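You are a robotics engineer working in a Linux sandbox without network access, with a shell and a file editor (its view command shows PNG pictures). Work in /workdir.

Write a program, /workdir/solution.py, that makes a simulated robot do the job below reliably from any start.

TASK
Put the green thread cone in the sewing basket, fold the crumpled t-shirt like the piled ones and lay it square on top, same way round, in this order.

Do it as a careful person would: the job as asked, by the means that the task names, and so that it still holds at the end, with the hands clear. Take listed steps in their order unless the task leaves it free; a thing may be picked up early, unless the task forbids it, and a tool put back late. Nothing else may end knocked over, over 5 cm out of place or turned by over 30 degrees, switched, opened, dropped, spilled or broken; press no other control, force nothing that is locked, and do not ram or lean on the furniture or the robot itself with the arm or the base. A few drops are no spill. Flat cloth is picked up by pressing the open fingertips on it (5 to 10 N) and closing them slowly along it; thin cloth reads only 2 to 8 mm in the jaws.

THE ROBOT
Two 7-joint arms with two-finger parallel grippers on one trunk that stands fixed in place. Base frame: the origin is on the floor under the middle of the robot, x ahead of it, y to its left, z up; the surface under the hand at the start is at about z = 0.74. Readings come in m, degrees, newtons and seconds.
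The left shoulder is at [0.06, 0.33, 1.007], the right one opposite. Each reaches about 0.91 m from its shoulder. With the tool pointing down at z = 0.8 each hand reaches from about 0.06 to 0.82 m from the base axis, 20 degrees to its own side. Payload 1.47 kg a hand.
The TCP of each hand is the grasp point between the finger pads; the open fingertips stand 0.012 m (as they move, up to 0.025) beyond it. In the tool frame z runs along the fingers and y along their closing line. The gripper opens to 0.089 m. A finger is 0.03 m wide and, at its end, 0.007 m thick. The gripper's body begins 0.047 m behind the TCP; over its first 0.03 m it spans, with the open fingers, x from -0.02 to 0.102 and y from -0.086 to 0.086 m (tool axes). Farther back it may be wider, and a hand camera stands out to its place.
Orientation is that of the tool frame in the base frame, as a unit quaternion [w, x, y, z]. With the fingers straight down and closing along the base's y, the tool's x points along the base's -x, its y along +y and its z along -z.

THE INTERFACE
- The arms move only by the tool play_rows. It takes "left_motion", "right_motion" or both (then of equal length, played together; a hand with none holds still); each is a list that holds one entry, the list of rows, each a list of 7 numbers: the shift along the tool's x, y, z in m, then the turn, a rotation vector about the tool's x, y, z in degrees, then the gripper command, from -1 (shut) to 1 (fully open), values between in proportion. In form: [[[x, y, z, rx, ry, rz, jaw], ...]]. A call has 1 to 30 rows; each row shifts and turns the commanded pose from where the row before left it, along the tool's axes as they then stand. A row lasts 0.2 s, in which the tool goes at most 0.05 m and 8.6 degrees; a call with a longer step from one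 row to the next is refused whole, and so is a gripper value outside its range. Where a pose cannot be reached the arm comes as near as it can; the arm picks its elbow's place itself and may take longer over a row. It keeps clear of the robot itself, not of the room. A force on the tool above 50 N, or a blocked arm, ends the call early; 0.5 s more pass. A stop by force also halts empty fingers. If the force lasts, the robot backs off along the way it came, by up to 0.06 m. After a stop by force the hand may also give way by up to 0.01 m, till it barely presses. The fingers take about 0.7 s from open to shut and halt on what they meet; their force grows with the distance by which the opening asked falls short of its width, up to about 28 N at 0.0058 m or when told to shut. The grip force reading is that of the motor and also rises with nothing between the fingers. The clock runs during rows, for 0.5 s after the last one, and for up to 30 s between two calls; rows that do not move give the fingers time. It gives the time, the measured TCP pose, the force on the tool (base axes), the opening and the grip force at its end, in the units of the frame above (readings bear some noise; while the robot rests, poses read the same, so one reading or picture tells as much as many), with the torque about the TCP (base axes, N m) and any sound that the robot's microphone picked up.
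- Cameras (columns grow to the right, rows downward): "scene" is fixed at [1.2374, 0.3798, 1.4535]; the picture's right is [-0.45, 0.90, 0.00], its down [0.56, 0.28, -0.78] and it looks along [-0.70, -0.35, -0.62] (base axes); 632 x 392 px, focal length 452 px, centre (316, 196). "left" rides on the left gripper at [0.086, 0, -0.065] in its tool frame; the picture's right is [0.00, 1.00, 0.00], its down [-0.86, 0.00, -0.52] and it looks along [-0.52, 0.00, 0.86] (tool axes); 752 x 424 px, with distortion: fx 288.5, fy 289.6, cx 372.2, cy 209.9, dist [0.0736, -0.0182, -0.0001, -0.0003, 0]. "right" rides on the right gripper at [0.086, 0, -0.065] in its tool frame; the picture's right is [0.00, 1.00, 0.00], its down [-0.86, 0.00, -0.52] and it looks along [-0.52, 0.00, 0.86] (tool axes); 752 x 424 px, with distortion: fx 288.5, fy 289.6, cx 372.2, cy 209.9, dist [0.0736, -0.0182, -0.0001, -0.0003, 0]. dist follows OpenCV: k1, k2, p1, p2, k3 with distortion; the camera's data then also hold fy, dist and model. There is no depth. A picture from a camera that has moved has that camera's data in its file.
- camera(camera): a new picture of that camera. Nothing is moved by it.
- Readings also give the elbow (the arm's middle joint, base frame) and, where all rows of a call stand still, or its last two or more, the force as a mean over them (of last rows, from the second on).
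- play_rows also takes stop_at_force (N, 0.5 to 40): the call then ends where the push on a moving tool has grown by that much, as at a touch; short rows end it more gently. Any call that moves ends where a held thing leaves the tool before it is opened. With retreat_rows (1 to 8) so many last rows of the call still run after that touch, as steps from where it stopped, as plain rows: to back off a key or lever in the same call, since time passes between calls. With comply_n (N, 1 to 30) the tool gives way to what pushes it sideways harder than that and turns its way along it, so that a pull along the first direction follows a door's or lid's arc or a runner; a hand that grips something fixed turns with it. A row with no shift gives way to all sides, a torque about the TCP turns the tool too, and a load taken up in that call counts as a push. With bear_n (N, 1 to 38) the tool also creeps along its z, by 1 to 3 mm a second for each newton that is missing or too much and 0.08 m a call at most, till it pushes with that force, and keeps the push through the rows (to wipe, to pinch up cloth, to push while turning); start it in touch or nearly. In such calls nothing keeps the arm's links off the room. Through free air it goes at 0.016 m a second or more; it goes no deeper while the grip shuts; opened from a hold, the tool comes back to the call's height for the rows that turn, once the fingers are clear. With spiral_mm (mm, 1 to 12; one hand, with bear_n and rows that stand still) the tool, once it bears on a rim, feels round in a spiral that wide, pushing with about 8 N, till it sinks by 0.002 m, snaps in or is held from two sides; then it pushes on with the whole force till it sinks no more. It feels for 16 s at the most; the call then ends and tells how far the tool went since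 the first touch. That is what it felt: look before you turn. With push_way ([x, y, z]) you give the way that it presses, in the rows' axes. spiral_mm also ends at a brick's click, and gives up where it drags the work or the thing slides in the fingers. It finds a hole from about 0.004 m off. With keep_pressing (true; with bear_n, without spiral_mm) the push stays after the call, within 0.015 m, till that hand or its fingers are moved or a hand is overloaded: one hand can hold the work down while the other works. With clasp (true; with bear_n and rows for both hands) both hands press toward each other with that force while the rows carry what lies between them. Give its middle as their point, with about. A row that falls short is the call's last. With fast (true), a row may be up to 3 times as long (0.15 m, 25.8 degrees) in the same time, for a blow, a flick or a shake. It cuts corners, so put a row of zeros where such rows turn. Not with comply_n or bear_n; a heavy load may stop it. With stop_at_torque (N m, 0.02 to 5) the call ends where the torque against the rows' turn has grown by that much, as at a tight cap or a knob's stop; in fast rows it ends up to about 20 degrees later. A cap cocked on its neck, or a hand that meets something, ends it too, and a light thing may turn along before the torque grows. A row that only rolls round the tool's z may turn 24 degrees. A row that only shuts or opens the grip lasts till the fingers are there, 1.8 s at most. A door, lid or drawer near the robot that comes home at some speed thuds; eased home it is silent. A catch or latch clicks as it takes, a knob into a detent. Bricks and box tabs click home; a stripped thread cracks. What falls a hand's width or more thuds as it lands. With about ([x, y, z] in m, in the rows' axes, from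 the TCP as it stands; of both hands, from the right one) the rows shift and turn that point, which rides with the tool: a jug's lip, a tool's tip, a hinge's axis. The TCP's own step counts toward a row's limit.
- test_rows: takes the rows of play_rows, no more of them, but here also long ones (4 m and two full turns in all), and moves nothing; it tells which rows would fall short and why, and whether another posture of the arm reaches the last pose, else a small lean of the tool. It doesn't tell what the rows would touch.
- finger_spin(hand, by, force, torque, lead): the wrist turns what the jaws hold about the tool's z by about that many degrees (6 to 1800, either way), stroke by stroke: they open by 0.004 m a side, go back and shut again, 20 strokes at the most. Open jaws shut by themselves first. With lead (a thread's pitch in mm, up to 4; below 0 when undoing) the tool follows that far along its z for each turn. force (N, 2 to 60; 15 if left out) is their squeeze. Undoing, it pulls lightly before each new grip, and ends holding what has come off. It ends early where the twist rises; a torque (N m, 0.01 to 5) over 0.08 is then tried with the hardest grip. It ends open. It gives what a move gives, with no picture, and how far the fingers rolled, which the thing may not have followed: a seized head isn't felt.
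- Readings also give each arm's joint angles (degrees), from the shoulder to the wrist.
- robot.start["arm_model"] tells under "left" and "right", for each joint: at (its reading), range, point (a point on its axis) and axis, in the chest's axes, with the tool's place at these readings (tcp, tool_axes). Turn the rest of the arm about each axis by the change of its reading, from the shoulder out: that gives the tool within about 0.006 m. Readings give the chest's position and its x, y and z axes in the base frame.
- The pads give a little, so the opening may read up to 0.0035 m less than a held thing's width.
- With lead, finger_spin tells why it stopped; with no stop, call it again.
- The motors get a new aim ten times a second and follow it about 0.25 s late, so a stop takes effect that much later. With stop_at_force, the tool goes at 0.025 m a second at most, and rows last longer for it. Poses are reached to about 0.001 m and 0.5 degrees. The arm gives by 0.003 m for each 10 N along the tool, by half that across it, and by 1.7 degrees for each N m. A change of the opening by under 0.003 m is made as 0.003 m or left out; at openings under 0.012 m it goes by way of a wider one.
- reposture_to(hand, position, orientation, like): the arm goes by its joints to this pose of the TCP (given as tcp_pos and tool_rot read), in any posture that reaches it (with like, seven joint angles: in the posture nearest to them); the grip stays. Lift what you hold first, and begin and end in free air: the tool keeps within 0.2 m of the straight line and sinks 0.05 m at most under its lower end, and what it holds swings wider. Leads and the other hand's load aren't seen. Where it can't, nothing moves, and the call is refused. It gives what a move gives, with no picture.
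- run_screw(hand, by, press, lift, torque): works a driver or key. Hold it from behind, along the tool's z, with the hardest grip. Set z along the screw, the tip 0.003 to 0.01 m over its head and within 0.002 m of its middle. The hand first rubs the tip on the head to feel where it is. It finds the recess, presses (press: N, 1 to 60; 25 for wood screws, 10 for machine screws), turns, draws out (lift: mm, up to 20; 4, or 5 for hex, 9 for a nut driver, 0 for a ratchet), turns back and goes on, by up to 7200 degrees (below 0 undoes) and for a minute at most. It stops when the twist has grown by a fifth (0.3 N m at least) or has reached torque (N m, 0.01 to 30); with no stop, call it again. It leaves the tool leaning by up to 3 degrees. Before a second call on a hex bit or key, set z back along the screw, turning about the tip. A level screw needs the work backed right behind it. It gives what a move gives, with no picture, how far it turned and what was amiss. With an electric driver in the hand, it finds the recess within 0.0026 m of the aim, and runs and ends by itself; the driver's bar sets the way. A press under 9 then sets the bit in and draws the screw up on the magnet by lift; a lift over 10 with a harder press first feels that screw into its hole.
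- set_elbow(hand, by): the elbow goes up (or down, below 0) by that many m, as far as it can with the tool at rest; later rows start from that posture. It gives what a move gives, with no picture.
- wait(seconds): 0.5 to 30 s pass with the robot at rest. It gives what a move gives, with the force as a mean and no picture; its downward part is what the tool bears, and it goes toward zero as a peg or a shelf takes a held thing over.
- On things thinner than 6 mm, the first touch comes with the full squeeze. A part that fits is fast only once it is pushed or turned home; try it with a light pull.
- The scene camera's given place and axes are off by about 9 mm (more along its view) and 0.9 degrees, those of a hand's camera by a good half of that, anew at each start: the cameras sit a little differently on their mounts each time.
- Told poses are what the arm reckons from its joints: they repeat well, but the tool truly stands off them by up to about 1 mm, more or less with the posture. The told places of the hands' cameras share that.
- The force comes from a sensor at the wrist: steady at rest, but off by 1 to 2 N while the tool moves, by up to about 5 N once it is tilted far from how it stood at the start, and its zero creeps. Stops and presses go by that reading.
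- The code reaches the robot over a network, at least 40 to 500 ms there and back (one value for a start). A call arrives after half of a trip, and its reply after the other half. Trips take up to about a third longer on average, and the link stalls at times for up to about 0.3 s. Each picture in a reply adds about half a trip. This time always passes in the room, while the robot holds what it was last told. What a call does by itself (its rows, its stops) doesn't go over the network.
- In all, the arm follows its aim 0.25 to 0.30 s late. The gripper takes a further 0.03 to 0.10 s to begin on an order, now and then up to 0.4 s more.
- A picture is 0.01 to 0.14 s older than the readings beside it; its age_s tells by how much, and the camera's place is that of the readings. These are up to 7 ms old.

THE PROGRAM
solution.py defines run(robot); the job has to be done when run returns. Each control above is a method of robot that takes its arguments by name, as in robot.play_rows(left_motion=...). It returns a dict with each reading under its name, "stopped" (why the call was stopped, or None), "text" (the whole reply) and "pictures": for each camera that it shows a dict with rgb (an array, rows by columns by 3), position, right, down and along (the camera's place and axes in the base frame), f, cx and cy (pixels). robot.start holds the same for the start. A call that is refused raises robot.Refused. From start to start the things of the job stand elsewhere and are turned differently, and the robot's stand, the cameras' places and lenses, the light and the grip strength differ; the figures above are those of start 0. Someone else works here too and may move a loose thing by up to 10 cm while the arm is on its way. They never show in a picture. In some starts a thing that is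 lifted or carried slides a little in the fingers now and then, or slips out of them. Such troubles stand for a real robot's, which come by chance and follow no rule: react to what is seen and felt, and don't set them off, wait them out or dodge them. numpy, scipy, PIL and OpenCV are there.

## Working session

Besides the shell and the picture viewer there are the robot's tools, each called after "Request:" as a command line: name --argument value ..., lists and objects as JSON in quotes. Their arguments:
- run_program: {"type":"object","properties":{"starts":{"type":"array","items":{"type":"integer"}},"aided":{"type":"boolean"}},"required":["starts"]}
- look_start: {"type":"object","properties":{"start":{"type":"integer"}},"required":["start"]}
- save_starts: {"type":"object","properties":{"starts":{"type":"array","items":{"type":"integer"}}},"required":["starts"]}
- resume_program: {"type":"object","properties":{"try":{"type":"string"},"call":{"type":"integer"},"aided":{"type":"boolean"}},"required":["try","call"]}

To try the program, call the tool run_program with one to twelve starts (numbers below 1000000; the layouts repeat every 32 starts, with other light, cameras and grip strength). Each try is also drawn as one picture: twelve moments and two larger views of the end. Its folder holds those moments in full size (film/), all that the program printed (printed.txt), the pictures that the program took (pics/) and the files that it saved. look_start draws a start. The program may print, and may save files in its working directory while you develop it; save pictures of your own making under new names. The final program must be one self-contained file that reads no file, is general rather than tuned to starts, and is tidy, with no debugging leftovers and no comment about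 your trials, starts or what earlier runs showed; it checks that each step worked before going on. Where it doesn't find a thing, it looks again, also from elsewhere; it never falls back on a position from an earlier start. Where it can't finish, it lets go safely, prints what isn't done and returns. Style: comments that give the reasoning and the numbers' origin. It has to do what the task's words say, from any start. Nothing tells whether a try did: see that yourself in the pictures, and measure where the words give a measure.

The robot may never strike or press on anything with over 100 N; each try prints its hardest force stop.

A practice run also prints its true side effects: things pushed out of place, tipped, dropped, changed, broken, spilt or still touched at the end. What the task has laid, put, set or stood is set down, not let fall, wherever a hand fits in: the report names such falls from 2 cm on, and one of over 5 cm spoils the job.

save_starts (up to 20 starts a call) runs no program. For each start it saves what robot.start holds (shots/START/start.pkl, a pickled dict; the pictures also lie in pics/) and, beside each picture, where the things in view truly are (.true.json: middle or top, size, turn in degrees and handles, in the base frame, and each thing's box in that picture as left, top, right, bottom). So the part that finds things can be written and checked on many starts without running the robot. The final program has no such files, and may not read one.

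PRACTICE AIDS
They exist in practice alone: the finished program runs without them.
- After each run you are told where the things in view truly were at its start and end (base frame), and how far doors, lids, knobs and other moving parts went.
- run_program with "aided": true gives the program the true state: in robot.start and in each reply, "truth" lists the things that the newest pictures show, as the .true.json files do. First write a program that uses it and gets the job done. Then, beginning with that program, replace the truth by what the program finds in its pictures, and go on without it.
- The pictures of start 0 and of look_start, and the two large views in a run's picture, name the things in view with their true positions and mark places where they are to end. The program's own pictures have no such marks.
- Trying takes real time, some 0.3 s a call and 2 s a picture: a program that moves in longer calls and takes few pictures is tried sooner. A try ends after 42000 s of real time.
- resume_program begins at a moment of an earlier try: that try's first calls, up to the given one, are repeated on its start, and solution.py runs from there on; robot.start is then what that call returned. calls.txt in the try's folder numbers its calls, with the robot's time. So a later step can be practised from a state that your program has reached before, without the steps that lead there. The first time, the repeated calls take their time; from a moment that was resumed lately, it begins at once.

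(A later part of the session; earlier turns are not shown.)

```bash
cd /workdir && ls && ls src dev dev/x && wc -l src/*.py && cat src/a_core.py
```

```text
dev
pics
runs
shots
solution.py
src
start0
dev:
aid.py
all.sh
build.sh
c1.py
crop.py
dbg.py
ds.pkl
ds.py
e1.py
e2.py
e3.py
e4.py
e5.py
f1.py
f2.py
f3.py
h1.py
k1.py
lay.py
layouts.pkl
lib.py
list.txt
m0.png
m1.png
m1.py
m2.png
m2.py
m3.png
mock.py
mont.py
mp.py
o1.py
seq.py
show.py
src_011
stack.py
t1.py
t2.py
t3.py
t4.py
t5.py
t6.py
truth.pkl
truth.py
v.png
v1.png
v2.png
v3.png
variants.py
x
xb.py
xmock.py

dev/x:
lib.py
lib2.py
x1.py
x2.py
x3.py
x4.py
x5.py
x6.py

src:
a_core.py
b_see.py
c_shirt.py
d_bench.py
e_cone.py
f_spread.py
g_fold.py
  302 src/a_core.py
  174 src/b_see.py
  164 src/c_shirt.py
  315 src/d_bench.py
  127 src/e_cone.py
  207 src/f_spread.py
  169 src/g_fold.py
 1458 total
"""Put the thread cone in the basket, then spread, fold and pile the t-shirt."""
import itertools

import cv2
import numpy as np
from scipy.ndimage import gaussian_filter1d
from scipy.optimize import least_squares
from scipy.spatial import cKDTree
from scipy.spatial.transform import Rotation

HANDS = ("left", "right")
SIDE = {"left": 1.0, "right": -1.0}
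OTHER = {"left": "right", "right": "left"}
SHOULDER = {h: np.array([0.06, 0.33 * SIDE[h], 1.007]) for h in HANDS}
OPEN = 0.089          # widest opening of the jaws
TIP = 0.025           # fingertips beyond the TCP at openings under about 0.05 m
# The arm, from robot.start["arm_model"]: the wrist centre lies 0.247 m behind
# the TCP and 0.076 m to the side of the tool's axis. Stretched out it is
# 0.649 m from the shoulder, folded up 0.14 m; a margin is kept at both ends.
WRIST_BACK, WRIST_SIDE, SPAN_MIN, SPAN_MAX = 0.247, 0.076, 0.21, 0.625
UPPER_ARM, FOREARM = 0.298, 0.351


class Trouble(Exception):
    """A step did not work out; the caller may look again and retry."""


# ------------------------------------------------------------------ geometry

def unit(v):
    v = np.asarray(v, float)
    return v / max(np.linalg.norm(v), 1e-9)


def perp(v):
    """v turned a quarter turn to the left."""
    return np.array([-v[1], v[0]])


def heading(v):
    return np.degrees(np.arctan2(v[1], v[0]))


def direction(degrees):
    return np.array([np.cos(np.radians(degrees)), np.sin(np.radians(degrees))])


def dist(a, b):
    return float(np.linalg.norm(np.subtract(a, b)))


def wrap(degrees):
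    return (degrees + 180.0) % 360.0 - 180.0


# A pose is seven numbers: the point between the fingertips (x, y, z), the lean
# of the fingers from straight down toward +x and +y and the yaw (degrees), and
# the opening. At yaw 180 the jaws close along y and the camera is on the far
# side; that is also the middle of the last joint's range.
XY, Z, LEAN, YAW, GAP = slice(0, 2), 2, slice(3, 5), 5, 6


def pose(xy, z, yaw, lean=(0.0, 0.0), gap=0.0):
    return np.array([xy[0], xy[1], z, lean[0], lean[1], yaw, gap], float)


def changed(s, xy=None, z=None, yaw=None, lean=None, gap=None):
    s = s.copy()
    for part, value in ((XY, xy), (Z, z), (YAW, yaw), (LEAN, lean), (GAP, gap)):
        if value is not None:
            s[part] = value
    return s


def tilt(lean):
    return cv2.Rodrigues(np.radians([lean[1], -lean[0], 0.0]))[0]


def axes(s):
    """The tool's axes as columns."""
    c, n = direction(s[YAW])
    return tilt(s[LEAN]) @ np.array([[-c, -n, 0.0], [-n, c, 0.0], [0.0, 0.0, -1.0]])


def tcp(s):
    return s[:3] - TIP * axes(s)[:, 2]


def backed(s, by):
    """The pose drawn back along the fingers."""
    s = s.copy()
    s[:3] -= by * axes(s)[:, 2]
    return s


def azimuth(hand, s):
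    """The way that the arm points, seen from above."""
    return heading((backed(s, WRIST_BACK)[:3] - SHOULDER[hand])[:2])


def span(hand, s):
    """Distance from the shoulder to the wrist centre."""
    along = axes(s)[:, 2]
    w = s[:3] - (TIP + WRIST_BACK) * along - SHOULDER[hand]
    ahead = w @ along
    return float(np.hypot(ahead, np.linalg.norm(w - ahead * along) - WRIST_SIDE))


def reachable(hand, s):
    return SPAN_MIN <= span(hand, s) <= SPAN_MAX


def within_reach(hand, s):
    """The pose, its fingers leant away from (or toward) the shoulder as far as the reach asks."""
    out = unit(s[XY] - SHOULDER[hand][:2])
    sign = 1.0 if span(hand, s) > SPAN_MAX else -1.0
    for extra in np.arange(0.0, 80.0, 2.0):
        t = changed(s, lean=s[LEAN] + sign * extra * out)
        if reachable(hand, t):
            return t
    raise Trouble("a place is out of the %s arm's reach" % hand)


def far_out(hand, xy, z):
    """Whether a hand would have to lean by more than 70 degrees to get to a place."""
    return span(hand, pose(xy, z, 180.0, 70 * unit(xy - SHOULDER[hand][:2]))) > SPAN_MAX - 0.005


def yaw_strain(hand, s):
    """Roughly the last joint's angle; it ends at 175 degrees either way."""
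    return abs(s[YAW] - 180.0 - azimuth(hand, s))


def yaws_closing_along(hand, xy, way):
    """The yaws, nearest to the middle of the range first, at which the jaws close along way."""
    middle = 180.0 + heading(np.asarray(xy) - SHOULDER[hand][:2])
    first = middle + wrap(2 * (heading(way) - 90.0 - middle)) / 2
    second = first + (180.0 if first < middle else -180.0)
    return [yaw for yaw in (first, second) if abs(yaw - middle) < 155.0]


def finger_drop(s):
    """How far the lowest corner of a finger (0.03 m wide, 0.007 m thick) is under the pose's point."""
    R = axes(s)
    return 0.015 * abs(R[2, 0]) + (s[GAP] / 2 + 0.007) * abs(R[2, 1])


def hand_points(s):
    """Corners of the fingertips, then of the gripper's body and of its camera, from the data sheet."""
    outer, half = s[GAP] / 2 + 0.007, 0.05 + s[GAP] * 0.4
    corners = [(x, y, TIP) for x in (-0.012, 0.012) for y in (-outer, outer)]
    corners += [(x, y, -0.047) for x in (-0.02, 0.03) for y in (-half, 0.0, half)]
    corners += [(x, y, z) for x in (0.065, 0.102) for y in (-0.022, 0.022) for z in (-0.047, -0.085)]
    return tcp(s) + np.array(corners) @ axes(s).T


# The hand as a chain of balls in the tool's axes: x, y, z and radius.
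HAND_BALLS = np.array([(0, 0, 0.01, 0.022), (0, 0, -0.03, 0.03), (0, 0.04, -0.07, 0.032), (0, -0.04, -0.07, 0.032),
                       (0.085, 0, -0.068, 0.03), (0.06, 0, -0.12, 0.025), (0, 0, -0.12, 0.055),
                       (0, 0, -0.18, 0.055), (0, 0, -0.25, 0.06)])


def arm_balls(hand, s):
    """Middles and radii of balls that cover hand and forearm, with the elbow up."""
    R, point = axes(s), tcp(s)
    wrist = point - WRIST_BACK * R[:, 2]
    back = SHOULDER[hand] - wrist
    wrist = wrist + WRIST_SIDE * unit(back - (back @ R[:, 2]) * R[:, 2])
    out, length = unit(wrist - SHOULDER[hand]), np.clip(dist(wrist, SHOULDER[hand]), 0.1, 0.645)
    ahead = (UPPER_ARM ** 2 - FOREARM ** 2 + length ** 2) / (2 * length)
    rise = np.sqrt(max(UPPER_ARM ** 2 - ahead ** 2, 0.0))
    elbow = SHOULDER[hand] + ahead * out + rise * unit((0, 0, 1) - out[2] * out)
    middles = np.vstack([point + HAND_BALLS[:, :3] @ R.T, np.linspace(wrist, elbow, 6)])
    return middles, np.r_[HAND_BALLS[:, 3], [0.06] * 6]


def gap_between(a, b):
    """Free space between two sets of balls."""
    return float((np.linalg.norm(a[0][:, None] - b[0][None], axis=2) - a[1][:, None] - b[1][None]).min())


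# -------------------------------------------------------------------- motion

class Arms:
    """Moves the hands through poses and keeps track of what was commanded."""

    def __init__(self, robot):
        self.robot = robot
        self.reading = robot.start
        self.at = {}
        for hand in HANDS:
            self.at[hand] = self.measured(hand, self.width(hand) if self.width(hand) > 0.012 else 0.0)

    def width(self, hand):
        return self.reading[hand + "_gripper_width"]

    def force(self, hand):
        return np.array(self.reading[hand + "_force"], float)

    def holds(self, hand):
        """Empty jaws read 0.0000 m when shut, the thinnest hold of cloth 0.0015 m."""
        return self.at[hand][GAP] == 0.0 and self.width(hand) > 0.0006

    def measured(self, hand, gap):
        w, x, y, z = self.reading[hand + "_tool_rot"]
        R = Rotation.from_quat([x, y, z, w]).as_matrix()
        along = R[:, 2]
        lean = unit(along[:2]) * np.degrees(np.arctan2(np.hypot(*along[:2]), -along[2]))
        tip = np.array(self.reading[hand + "_tcp_pos"]) + TIP * along
        s = pose(tip, tip[2], heading(-(tilt(lean).T @ R)[:2, 0]), lean, gap)
        # Of the yaws that differ by whole turns, the last joint tells the true one.
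        near = 180.0 + azimuth(hand, s) + SIDE[hand] * self.reading[hand + "_joint angles"][6]
        s[YAW] = near + wrap(s[YAW] - near)
        return s

    def picture(self, camera):
        return self.robot.camera(camera=camera)["pictures"][camera]

    def steps(self, paths, step, turn):
        """Poses for each row; both hands pass their waypoints together."""
        rows = {h: [self.at[h]] for h in paths}
        for goals in zip(*paths.values()):
            moves = {h: goal - rows[h][-1] for h, goal in zip(paths, goals)}
            count = 1
            for move in moves.values():
                angle = np.hypot(np.linalg.norm(move[LEAN]), move[YAW]) + 0.3 * np.linalg.norm(move[LEAN])
                length = np.linalg.norm(move[:3]) + TIP * np.radians(np.linalg.norm(move[LEAN]))
                count = max(count, int(np.ceil(max(length / step, angle / turn) - 1e-6)))
            for hand, move in moves.items():
                first = rows[hand][-1]
                rows[hand] += [first + move * k / count for k in range(1, count + 1)]
        return rows

    @staticmethod
    def encode(poses):
        rows = []
        for a, b in zip(poses, poses[1:]):
            R = axes(a)
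            spin = np.degrees(Rotation.from_matrix(R.T @ axes(b)).as_rotvec())
            jaw = np.clip(2 * b[GAP] / OPEN - 1, -1, 1)
            rows.append([float(v) for v in (*(R.T @ (tcp(b) - tcp(a))), *spin, jaw)])
        return [rows]

    def apart(self, **paths):
        """The least free space between the arms on these paths."""
        rows = self.steps(paths, 0.04, 20.0)
        count = len(next(iter(rows.values())))
        left, right = (rows.get(h, [self.at[h]] * count)[1:] for h in HANDS)
        return min(gap_between(arm_balls("left", a), arm_balls("right", b)) for a, b in zip(left, right))

    def feasible(self, **paths):
        """Whether the arms stay apart on these paths and the robot finds no fault with them."""
        if self.apart(**paths) < 0.005:
            return False
        rows = self.steps(paths, 0.12, 30.0)
        try:
            reply = self.robot.test_rows(**{h + "_motion": self.encode(r[:31]) for h, r in rows.items()})
        except self.robot.Refused:
            return False
        return "short" not in reply["text"]

    def move(self, step=0.045, turn=8.0, touch=None, **paths):
        """Play the paths. With touch (N) a contact ends the move, and True is returned."""
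        rows = self.steps(paths, step, turn)
        count = len(next(iter(rows.values()))) - 1
        options = {"stop_at_force": touch} if touch else {}
        for first in range(0, count, 30):
            part = {h: r[first:first + 31] for h, r in rows.items()}
            self.reading = self.robot.play_rows(**{h + "_motion": self.encode(r) for h, r in part.items()}, **options)
            stopped = self.reading["stopped"]
            short = "out of reach" in self.reading["text"]
            for hand, poses in part.items():
                gap = poses[-1][GAP]
                if stopped or short:
                    gap = min(poses, key=lambda s: dist(tcp(s), self.reading[hand + "_tcp_pos"]))[GAP]
                self.at[hand] = self.measured(hand, gap) if stopped or short else poses[-1]
            if stopped and touch and "as much as was asked" in stopped:
                return True
            if stopped:
                raise Trouble(stopped)
            if short and any(dist(self.at[h][:3], p[-1][:3]) > 0.008 for h, p in part.items()):
                raise Trouble("an arm fell short of its goal")
        return False

    def untwist(self, hand):
        """With the upper arm upright, joints 1 and 3 drift against each other, and in time run into their ends."""
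        if abs(self.reading[hand + "_joint angles"][2]) > 18:
            self.reset(hand, self.at[hand])

    def reset(self, hand, s):
        """Go to a pose by the joints, into the plain posture: elbow up, wrist untwisted."""
        x, y, z, w = Rotation.from_matrix(axes(s)).as_quat()
        like = [-SIDE[hand] * azimuth(hand, s), -10.0, 0.0, 115.0, 0.0, 70.0,
                SIDE[hand] * (s[YAW] - 180.0 - azimuth(hand, s))]
        try:
            self.reading = self.robot.reposture_to(hand=hand, position=[float(v) for v in tcp(s)],
                                                   orientation=[float(v) for v in (w, x, y, z)],
                                                   like=[float(v) for v in like])
        except self.robot.Refused as refusal:
            raise Trouble(str(refusal))
        gap = self.at[hand][GAP]
        self.at[hand] = self.measured(hand, gap) if self.reading["stopped"] else changed(s, gap=gap)
```

```bash
cd /workdir && cat src/b_see.py src/c_shirt.py
```

```text
# -------------------------------------------------------------------- seeing

CELL = 0.002          # side of a cell in the maps of the table; about a pixel from 0.55 m up
ORIGIN = np.array([0.08, -1.05])
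SHAPE = (560, 1050)   # cells along x and along y: everything that the arms can get near

# Hue (degrees), least saturation and least brightness (of 255). In pictures
# under all lights the shirts had hue 31-45 and saturation over 165, the table
# saturation under 90.
YELLOW, BLUE, GREEN, RED = (28, 56, 128, 45), (192, 225, 95, 50), (95, 165, 80, 22), (-15, 22, 125, 110)


def to_cell(xy):
    """OpenCV's (column, row) of a place in the maps."""
    return ((np.asarray(xy) - ORIGIN) / CELL)[..., ::-1]


def to_place(cell):
    return np.asarray(cell, float)[..., ::-1] * CELL + ORIGIN


def filled(*polygons):
    mask = np.zeros(SHAPE, np.uint8)
    for polygon in polygons:
        cv2.fillPoly(mask, [np.round(to_cell(polygon) * 8).astype(np.int32)], 1, shift=3)
    return mask > 0


def morph(mask, operation, radius):
    size = 2 * int(round(radius / CELL)) + 1
    disc = cv2.getStructuringElement(cv2.MORPH_ELLIPSE, (size, size))
    return cv2.morphologyEx(mask.astype(np.uint8), operation, disc) > 0


def outlines(mask, least_area):
    """Outer outlines in the base frame, the largest first, each running anticlockwise seen from above."""
    found = cv2.findContours(mask.astype(np.uint8), cv2.RETR_EXTERNAL, cv2.CHAIN_APPROX_NONE)[0]
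    found = [to_place(c[:, 0]) for c in found if cv2.contourArea(c) * CELL ** 2 >= least_area]
    found = [c if cv2.contourArea(c.astype(np.float32), True) > 0 else c[::-1] for c in found]
    return sorted(found, key=area, reverse=True)


def area(polygon):
    return cv2.contourArea(np.asarray(polygon, np.float32))


def middle(polygon):
    m = cv2.moments(np.asarray(polygon, np.float32))
    return np.array([m["m10"], m["m01"]]) / m["m00"]


def depth_in(polygon, xy):
    """Distance from a place to the polygon's edge; below zero outside."""
    return cv2.pointPolygonTest(np.asarray(polygon, np.float32), (float(xy[0]), float(xy[1])), True)


def box_around(polygon):
    """Middle, way of the long side, length and width of the smallest box round a polygon."""
    centre, (a, b), angle = cv2.minAreaRect(np.asarray(polygon, np.float32) * 1000)
    way = direction(angle if a >= b else angle + 90)
    return np.array(centre) / 1000, way, max(a, b) / 1000, min(a, b) / 1000


def rectangle(centre, way, length, width):
    return np.array([centre + i * way * length / 2 + j * perp(way) * width / 2
                     for i, j in ((1, 1), (-1, 1), (-1, -1), (1, -1))])


def coloured(rgb, colour):
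    low, high, saturation, brightness = colour
    hsv = cv2.cvtColor(rgb, cv2.COLOR_RGB2HSV_FULL)
    hue = (hsv[..., 0] * (360 / 256) - low) % 360
    return (hue <= high - low) & (hsv[..., 1] >= saturation) & (hsv[..., 2] >= brightness)


class View:
    """A picture with its camera. fix is the camera's shift and turn on its mount, in its own axes."""

    def __init__(self, picture, fix=np.zeros(6)):
        self.picture = picture
        self.rgb = cv2.GaussianBlur(np.ascontiguousarray(picture["rgb"]), (0, 0), 0.7)
        self.K = np.array([[picture["f"], 0, picture["cx"]], [0, picture.get("fy", picture["f"]), picture["cy"]],
                           [0, 0, 1.0]])
        self.lens = np.array(picture.get("dist", np.zeros(5)), float)
        self.mount(fix)

    def mount(self, fix):
        told = np.array([self.picture[k] for k in ("right", "down", "along")], float).T
        self.position = np.array(self.picture["position"], float) + told @ fix[:3]
        self.axes = told @ cv2.Rodrigues(np.array(fix[3:], float))[0]

    def pixels(self, points):
        local = (np.asarray(points, float) - self.position) @ self.axes
        ahead = local[..., 2]
        x, y = (local[..., i] / np.maximum(ahead, 1e-3) for i in (0, 1))
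        r2 = x * x + y * y
        k1, k2, p1, p2, k3 = self.lens
        gain = 1 + r2 * (k1 + r2 * (k2 + r2 * k3))
        u = self.K[0, 0] * (x * gain + 2 * p1 * x * y + p2 * (r2 + 2 * x * x)) + self.K[0, 2]
        v = self.K[1, 1] * (y * gain + p1 * (r2 + 2 * y * y) + 2 * p2 * x * y) + self.K[1, 2]
        # Far outside the picture the lens formula folds back on itself.
        return np.where((r2 < 3.0)[..., None], np.stack([u, v], -1), -1000.0)

    def rays(self, pixels):
        flat = cv2.undistortPoints(np.asarray(pixels, float).reshape(-1, 1, 2), self.K, self.lens)[:, 0]
        return np.c_[flat, np.ones(len(flat))] @ self.axes.T

    def places(self, pixels, z):
        """Where the pixels' rays meet the level z."""
        rays = self.rays(pixels)
        return self.position[:2] + rays[:, :2] * ((z - self.position[2]) / np.minimum(rays[:, 2:], -1e-3))

    def map(self, z):
        """The picture laid on the level z, black where the camera doesn't see."""
        rows, columns = np.mgrid[:SHAPE[0], :SHAPE[1]]
        points = np.stack([rows * CELL + ORIGIN[0], columns * CELL + ORIGIN[1], np.full(SHAPE, z)], -1)
        return cv2.remap(self.rgb, self.pixels(points).astype(np.float32), None, cv2.INTER_LINEAR)

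    def shows(self, outline, z):
        """Whether an outline is whole: it runs neither along the picture's border nor along a black finger."""
        u, v = self.pixels(np.c_[outline, np.full(len(outline), z)]).T
        rows, columns = self.rgb.shape[:2]
        if u.min() < 5 or v.min() < 5 or u.max() > columns - 6 or v.max() > rows - 6:
            return False
        black = cv2.dilate((self.rgb.max(2) < 45).astype(np.uint8), np.ones((11, 11)))
        return (black[v.astype(int), u.astype(int)] * (v > 0.6 * rows)).sum() < 6

    def blobs(self, colour, least):
        """The pixels of each patch of a colour."""
        count, labels, stats, _ = cv2.connectedComponentsWithStats(coloured(self.rgb, colour).astype(np.uint8))
        return [np.argwhere(labels == k)[:, ::-1].astype(float) for k in range(1, count) if stats[k, 4] >= least]

    def spot(self, colour, near, within):
        """The middle pixel of the largest patch of a colour within so many m of a point, or None."""
        aim = self.pixels(near)
        reach = within * self.K[0, 0] / dist(near, self.position)
        close = [b for b in self.blobs(colour, 8) if dist(b.mean(0), aim) < reach]
        return max(close, key=len).mean(0) if close else None


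def near_edge(rgb, xy):
    """The x of the table's near edge: going from a place toward the robot, where the pale, smooth top ends."""
    column, row = to_cell(xy).astype(int)
    band = np.ascontiguousarray(rgb[:row, column - 150:column + 150])
    hsv = cv2.cvtColor(band, cv2.COLOR_RGB2HSV_FULL)
    pale = (hsv[..., 1] < 110) & (hsv[..., 2] > 70)
    level = np.median(hsv[-60:, :, 2][pale[-60:]])
    top = pale & (hsv[..., 2] > 0.78 * level)
    for colour in (YELLOW, BLUE, GREEN):
        top |= coloured(band, colour)
    off = np.nonzero(top.mean(1) < 0.45)[0]
    return ORIGIN[0] + CELL * (off[-1] if len(off) else 0)


def patches(rgb, colour, least_area):
    """Outlines of a colour in a map; specks are dropped, and seams and shadows closed."""
    mask = morph(coloured(rgb, colour), cv2.MORPH_CLOSE, 0.004)
    return outlines(morph(mask, cv2.MORPH_OPEN, 0.004), least_area)


def mark_on(rgb, outline, colour, least):
    """The middle of what is printed in a colour within an outline, if it has so many cells."""
    cells = np.argwhere(coloured(rgb, colour) & morph(filled(outline), cv2.MORPH_DILATE, 0.01))
    return to_place(np.median(cells, 0)[::-1]) if len(cells) >= least else None


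def words_on(rgb, outline):
    """The middle of the lettering. Its thin green strokes blur into the yellow: they are just the greenest cells."""
    cells = np.argwhere(morph(filled(outline), cv2.MORPH_ERODE, 0.014)
                        & (cv2.cvtColor(rgb, cv2.COLOR_RGB2HSV_FULL)[..., 1] > 110))
    red, green, _ = rgb[tuple(cells.T)].T + 1.0
    return to_place(np.median(cells[np.argsort(green / red)[-100:]], 0)[::-1])


# ----------------------------------------------------------------- the shirt

# The flat shirt as the hand camera measures it, in m from the middle of the hem
# (up the shirt, across it): hem corner, armpit, the cuff's two corners, neck.
HEM, ARMPIT, CUFF, SLEEVE, NECK = np.array([(0.0, 0.153), (0.251, 0.155), (0.234, 0.189), (0.309, 0.236),
                                            (0.426, 0.055)])
LENGTH = NECK[0]
FLOWER = np.array([0.304, 0.0])
PATTERN = np.array([p * (1, -1) for p in (HEM, ARMPIT, CUFF, SLEEVE, NECK)] + [NECK, SLEEVE, CUFF, ARMPIT, HEM])


def sampled(polygon, step):
    """Evenly spaced points round an anticlockwise polygon, and their outward normals."""
    closed = np.vstack([polygon, polygon[:1]])
    run = np.r_[0, np.cumsum(np.linalg.norm(np.diff(closed, axis=0), axis=1))]
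    at = np.arange(step / 2, run[-1], step)
    points = np.stack([np.interp(at, run, closed[:, i]) for i in (0, 1)], 1)
    along = np.roll(points, -1, 0) - np.roll(points, 1, 0)
    along /= np.maximum(np.linalg.norm(along, axis=1, keepdims=True), 1e-9)
    return points, along[:, ::-1] * (1, -1)


class Frame:
    """Places on the table by their distance from an origin, along a way and to its left."""

    def __init__(self, origin, angle):
        self.origin, self.angle = np.array(origin, float), wrap(angle)
        self.up = direction(angle)
        self.left = perp(self.up)

    def turned(self, local):
        return np.asarray(local, float) @ np.array([self.up, self.left])

    def place(self, local):
        return self.origin + self.turned(local)

    def local(self, xy):
        return (np.asarray(xy, float) - self.origin) @ np.array([self.up, self.left]).T


class Corner:
    """A corner of the cloth's outline. share is the part of a disc round it that is cloth: 1/4 at a right angle."""

    def __init__(self, xy, inward, share):
        self.xy, self.inward, self.share = xy, inward, share


class Cloth:
    """The shirt as it lies: its outline and, if it shows, the red dot of its print."""

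    def __init__(self, outline, dot):
        self.outline, self.dot = outline, dot
        self.points, self.normals = sampled(gaussian_filter1d(outline, 1.5, axis=0, mode="wrap"), 0.004)
        self.inside = to_place(np.argwhere(filled(outline)[::2, ::2])[:, ::-1] * 2)
        radius = 0.03
        near = cKDTree(self.inside).query_ball_point(self.points, radius)
        self.shares = np.array([len(n) for n in near]) * (2 * CELL) ** 2 / (np.pi * radius ** 2)
        self.inwards = np.array([unit(self.inside[n].mean(0) - p) for n, p in zip(near, self.points)])

    def corner(self, way, near=None, within=np.inf):
        """The corner that stands out farthest along a way, within a distance of a place; or None."""
        merit = self.points @ unit(way) - 0.15 * self.shares
        if near is not None:
            merit[np.linalg.norm(self.points - near, axis=1) > within] = -np.inf
        i = np.argmax(merit)
        if np.isinf(merit[i]) or (near is not None and self.shares[i] > 0.44):
            return None
        return Corner(self.points[i], self.inwards[i], self.shares[i])

    def extremes(self):
        """The two corners farthest apart, and the one that lies farthest from the line between them."""
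        apart = np.linalg.norm(self.points[:, None] - self.points[None], axis=2)
        a, b = self.points[list(np.unravel_index(np.argmax(apart), apart.shape))]
        aside = max((self.corner(side * perp(b - a)) for side in (1, -1)), key=lambda c: abs((c.xy - a) @ perp(b - a)))
        return self.corner(a - b), self.corner(b - a), aside


class Fit:
    """The flat pattern laid over the cloth so that as much of its edge as possible runs along the cloth's."""

    STEP = 0.008
    points, normals = sampled(PATTERN, STEP)

    def __init__(self, cloth, guess=None):
        self.cloth = cloth
        # An edge point counts as near only if it also faces the same way.
        self.tree = cKDTree(np.c_[cloth.points, 0.015 * cloth.normals])
        self.frame = max((self.refined(frame) for frame in ([guess] if guess else self.guesses())), key=self.score)
        self.on_edge = self.nearest(self.frame)[0] < 0.011

    def guesses(self):
        """Each pair of like-facing edge points votes for a place of the pattern, at each of 72 angles."""
        centre = np.array([0.55 * LENGTH, 0.0])
        low = middle(self.cloth.outline) - 0.3
        votes = []
        for angle in range(0, 360, 5):
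            frame = Frame((0, 0), angle)
            i, j = np.nonzero(frame.turned(self.normals) @ self.cloth.normals.T > 0.94)
            cells = (self.cloth.points[j] - frame.turned(self.points - centre)[i] - low) / 0.01
            count = np.histogram2d(*cells.T, bins=60, range=[(0, 60)] * 2)[0].astype(np.float32)
            count = cv2.GaussianBlur(count, (0, 0), 0.8)
            peaks = np.argwhere((count == cv2.dilate(count, np.ones((5, 5)))) & (count > 0.6 * count.max()))
            votes += [(count[tuple(p)], low + 0.01 * (p + 0.5) - frame.turned(centre), angle) for p in peaks]
        votes.sort(key=lambda vote: -vote[0])
        return [Frame(origin, angle) for _, origin, angle in votes[:60]]

    def nearest(self, frame):
        return self.tree.query(np.c_[frame.place(self.points), 0.015 * frame.turned(self.normals)])

    def refined(self, frame):
        for reach in (0.016, 0.013, 0.010, 0.008, 0.008):
            apart, j = self.nearest(frame)
            weight = 1 / (1 + (apart / reach) ** 4)
            arm, normal = frame.turned(self.points), frame.turned(self.normals)
            A = np.c_[normal, arm[:, 0] * normal[:, 1] - arm[:, 1] * normal[:, 0]]
            miss = ((self.cloth.points[j] - frame.origin - arm) * normal).sum(1)
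            step = np.linalg.solve(A.T @ (A * weight[:, None]) + np.diag([0.5, 0.5, 0.02]), A.T @ (miss * weight))
            frame = Frame(frame.origin + step[:2], frame.angle + np.degrees(step[2]))
        return frame

    def area_outside(self, frame):
        """Cloth more than 0.01 m outside of the pattern, in square metres."""
        local = frame.local(self.cloth.inside[::4])
        apart, j = cKDTree(self.points).query(local)
        out = (apart > 0.01) & (((local - self.points[j]) * self.normals[j]).sum(1) > 0)
        return out.sum() * 4 * (2 * CELL) ** 2

    def shows_print(self, frame):
        return self.cloth.dot is not None and dist(self.cloth.dot, frame.place(FLOWER)) < 0.03

    def score(self, frame):
        edge = (1 / (1 + (self.nearest(frame)[0] / 0.01) ** 4)).sum() * self.STEP
        return edge - 15 * self.area_outside(frame) + 0.15 * self.shows_print(frame)

    def share(self, where):
        """The part of the pattern's edge, where a condition on (up, across) holds, that was found."""
        return self.on_edge[where(*self.points.T)].mean()

    def face_up(self):
        """Whether the front is on top; None if the chest is not spread out enough to tell."""
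        chest = self.frame.place([FLOWER + (0.06, 0.0), FLOWER + (0.0, 0.05), FLOWER - (0.0, 0.05)])
        if min(depth_in(self.cloth.outline, p) for p in chest) < 0.0:
            return None
        return True if self.shows_print(self.frame) else False if self.cloth.dot is None else None

    def hem_corner(self, side):
        return self.cloth.corner(self.frame.turned((-1, side)), self.frame.place(HEM * (1, side)), 0.05)

    def sleeve_tip(self, side):
        return self.cloth.corner(self.frame.turned((0.35, side)), self.frame.place(SLEEVE * (1, side)), 0.07)

    def side_share(self, side, low, high):
        return self.share(lambda up, across: (up > low) & (up < high) & (side * across > 0.05))

    def shows_hem(self):
        return (self.share(lambda up, across: up < 0.002) > 0.7
                and min(self.side_share(side, 0.002, 0.1) for side in (1, -1)) > 0.7)

    def shows_sleeves(self):
        """One sleeve and its shoulder in full are enough to tell where the other one's tip is."""
        return self.score(self.frame) > 0.55 and (
            max(self.side_share(side, CUFF[0], LENGTH) for side in (1, -1)) > 0.55 or self.shows_hem())
```

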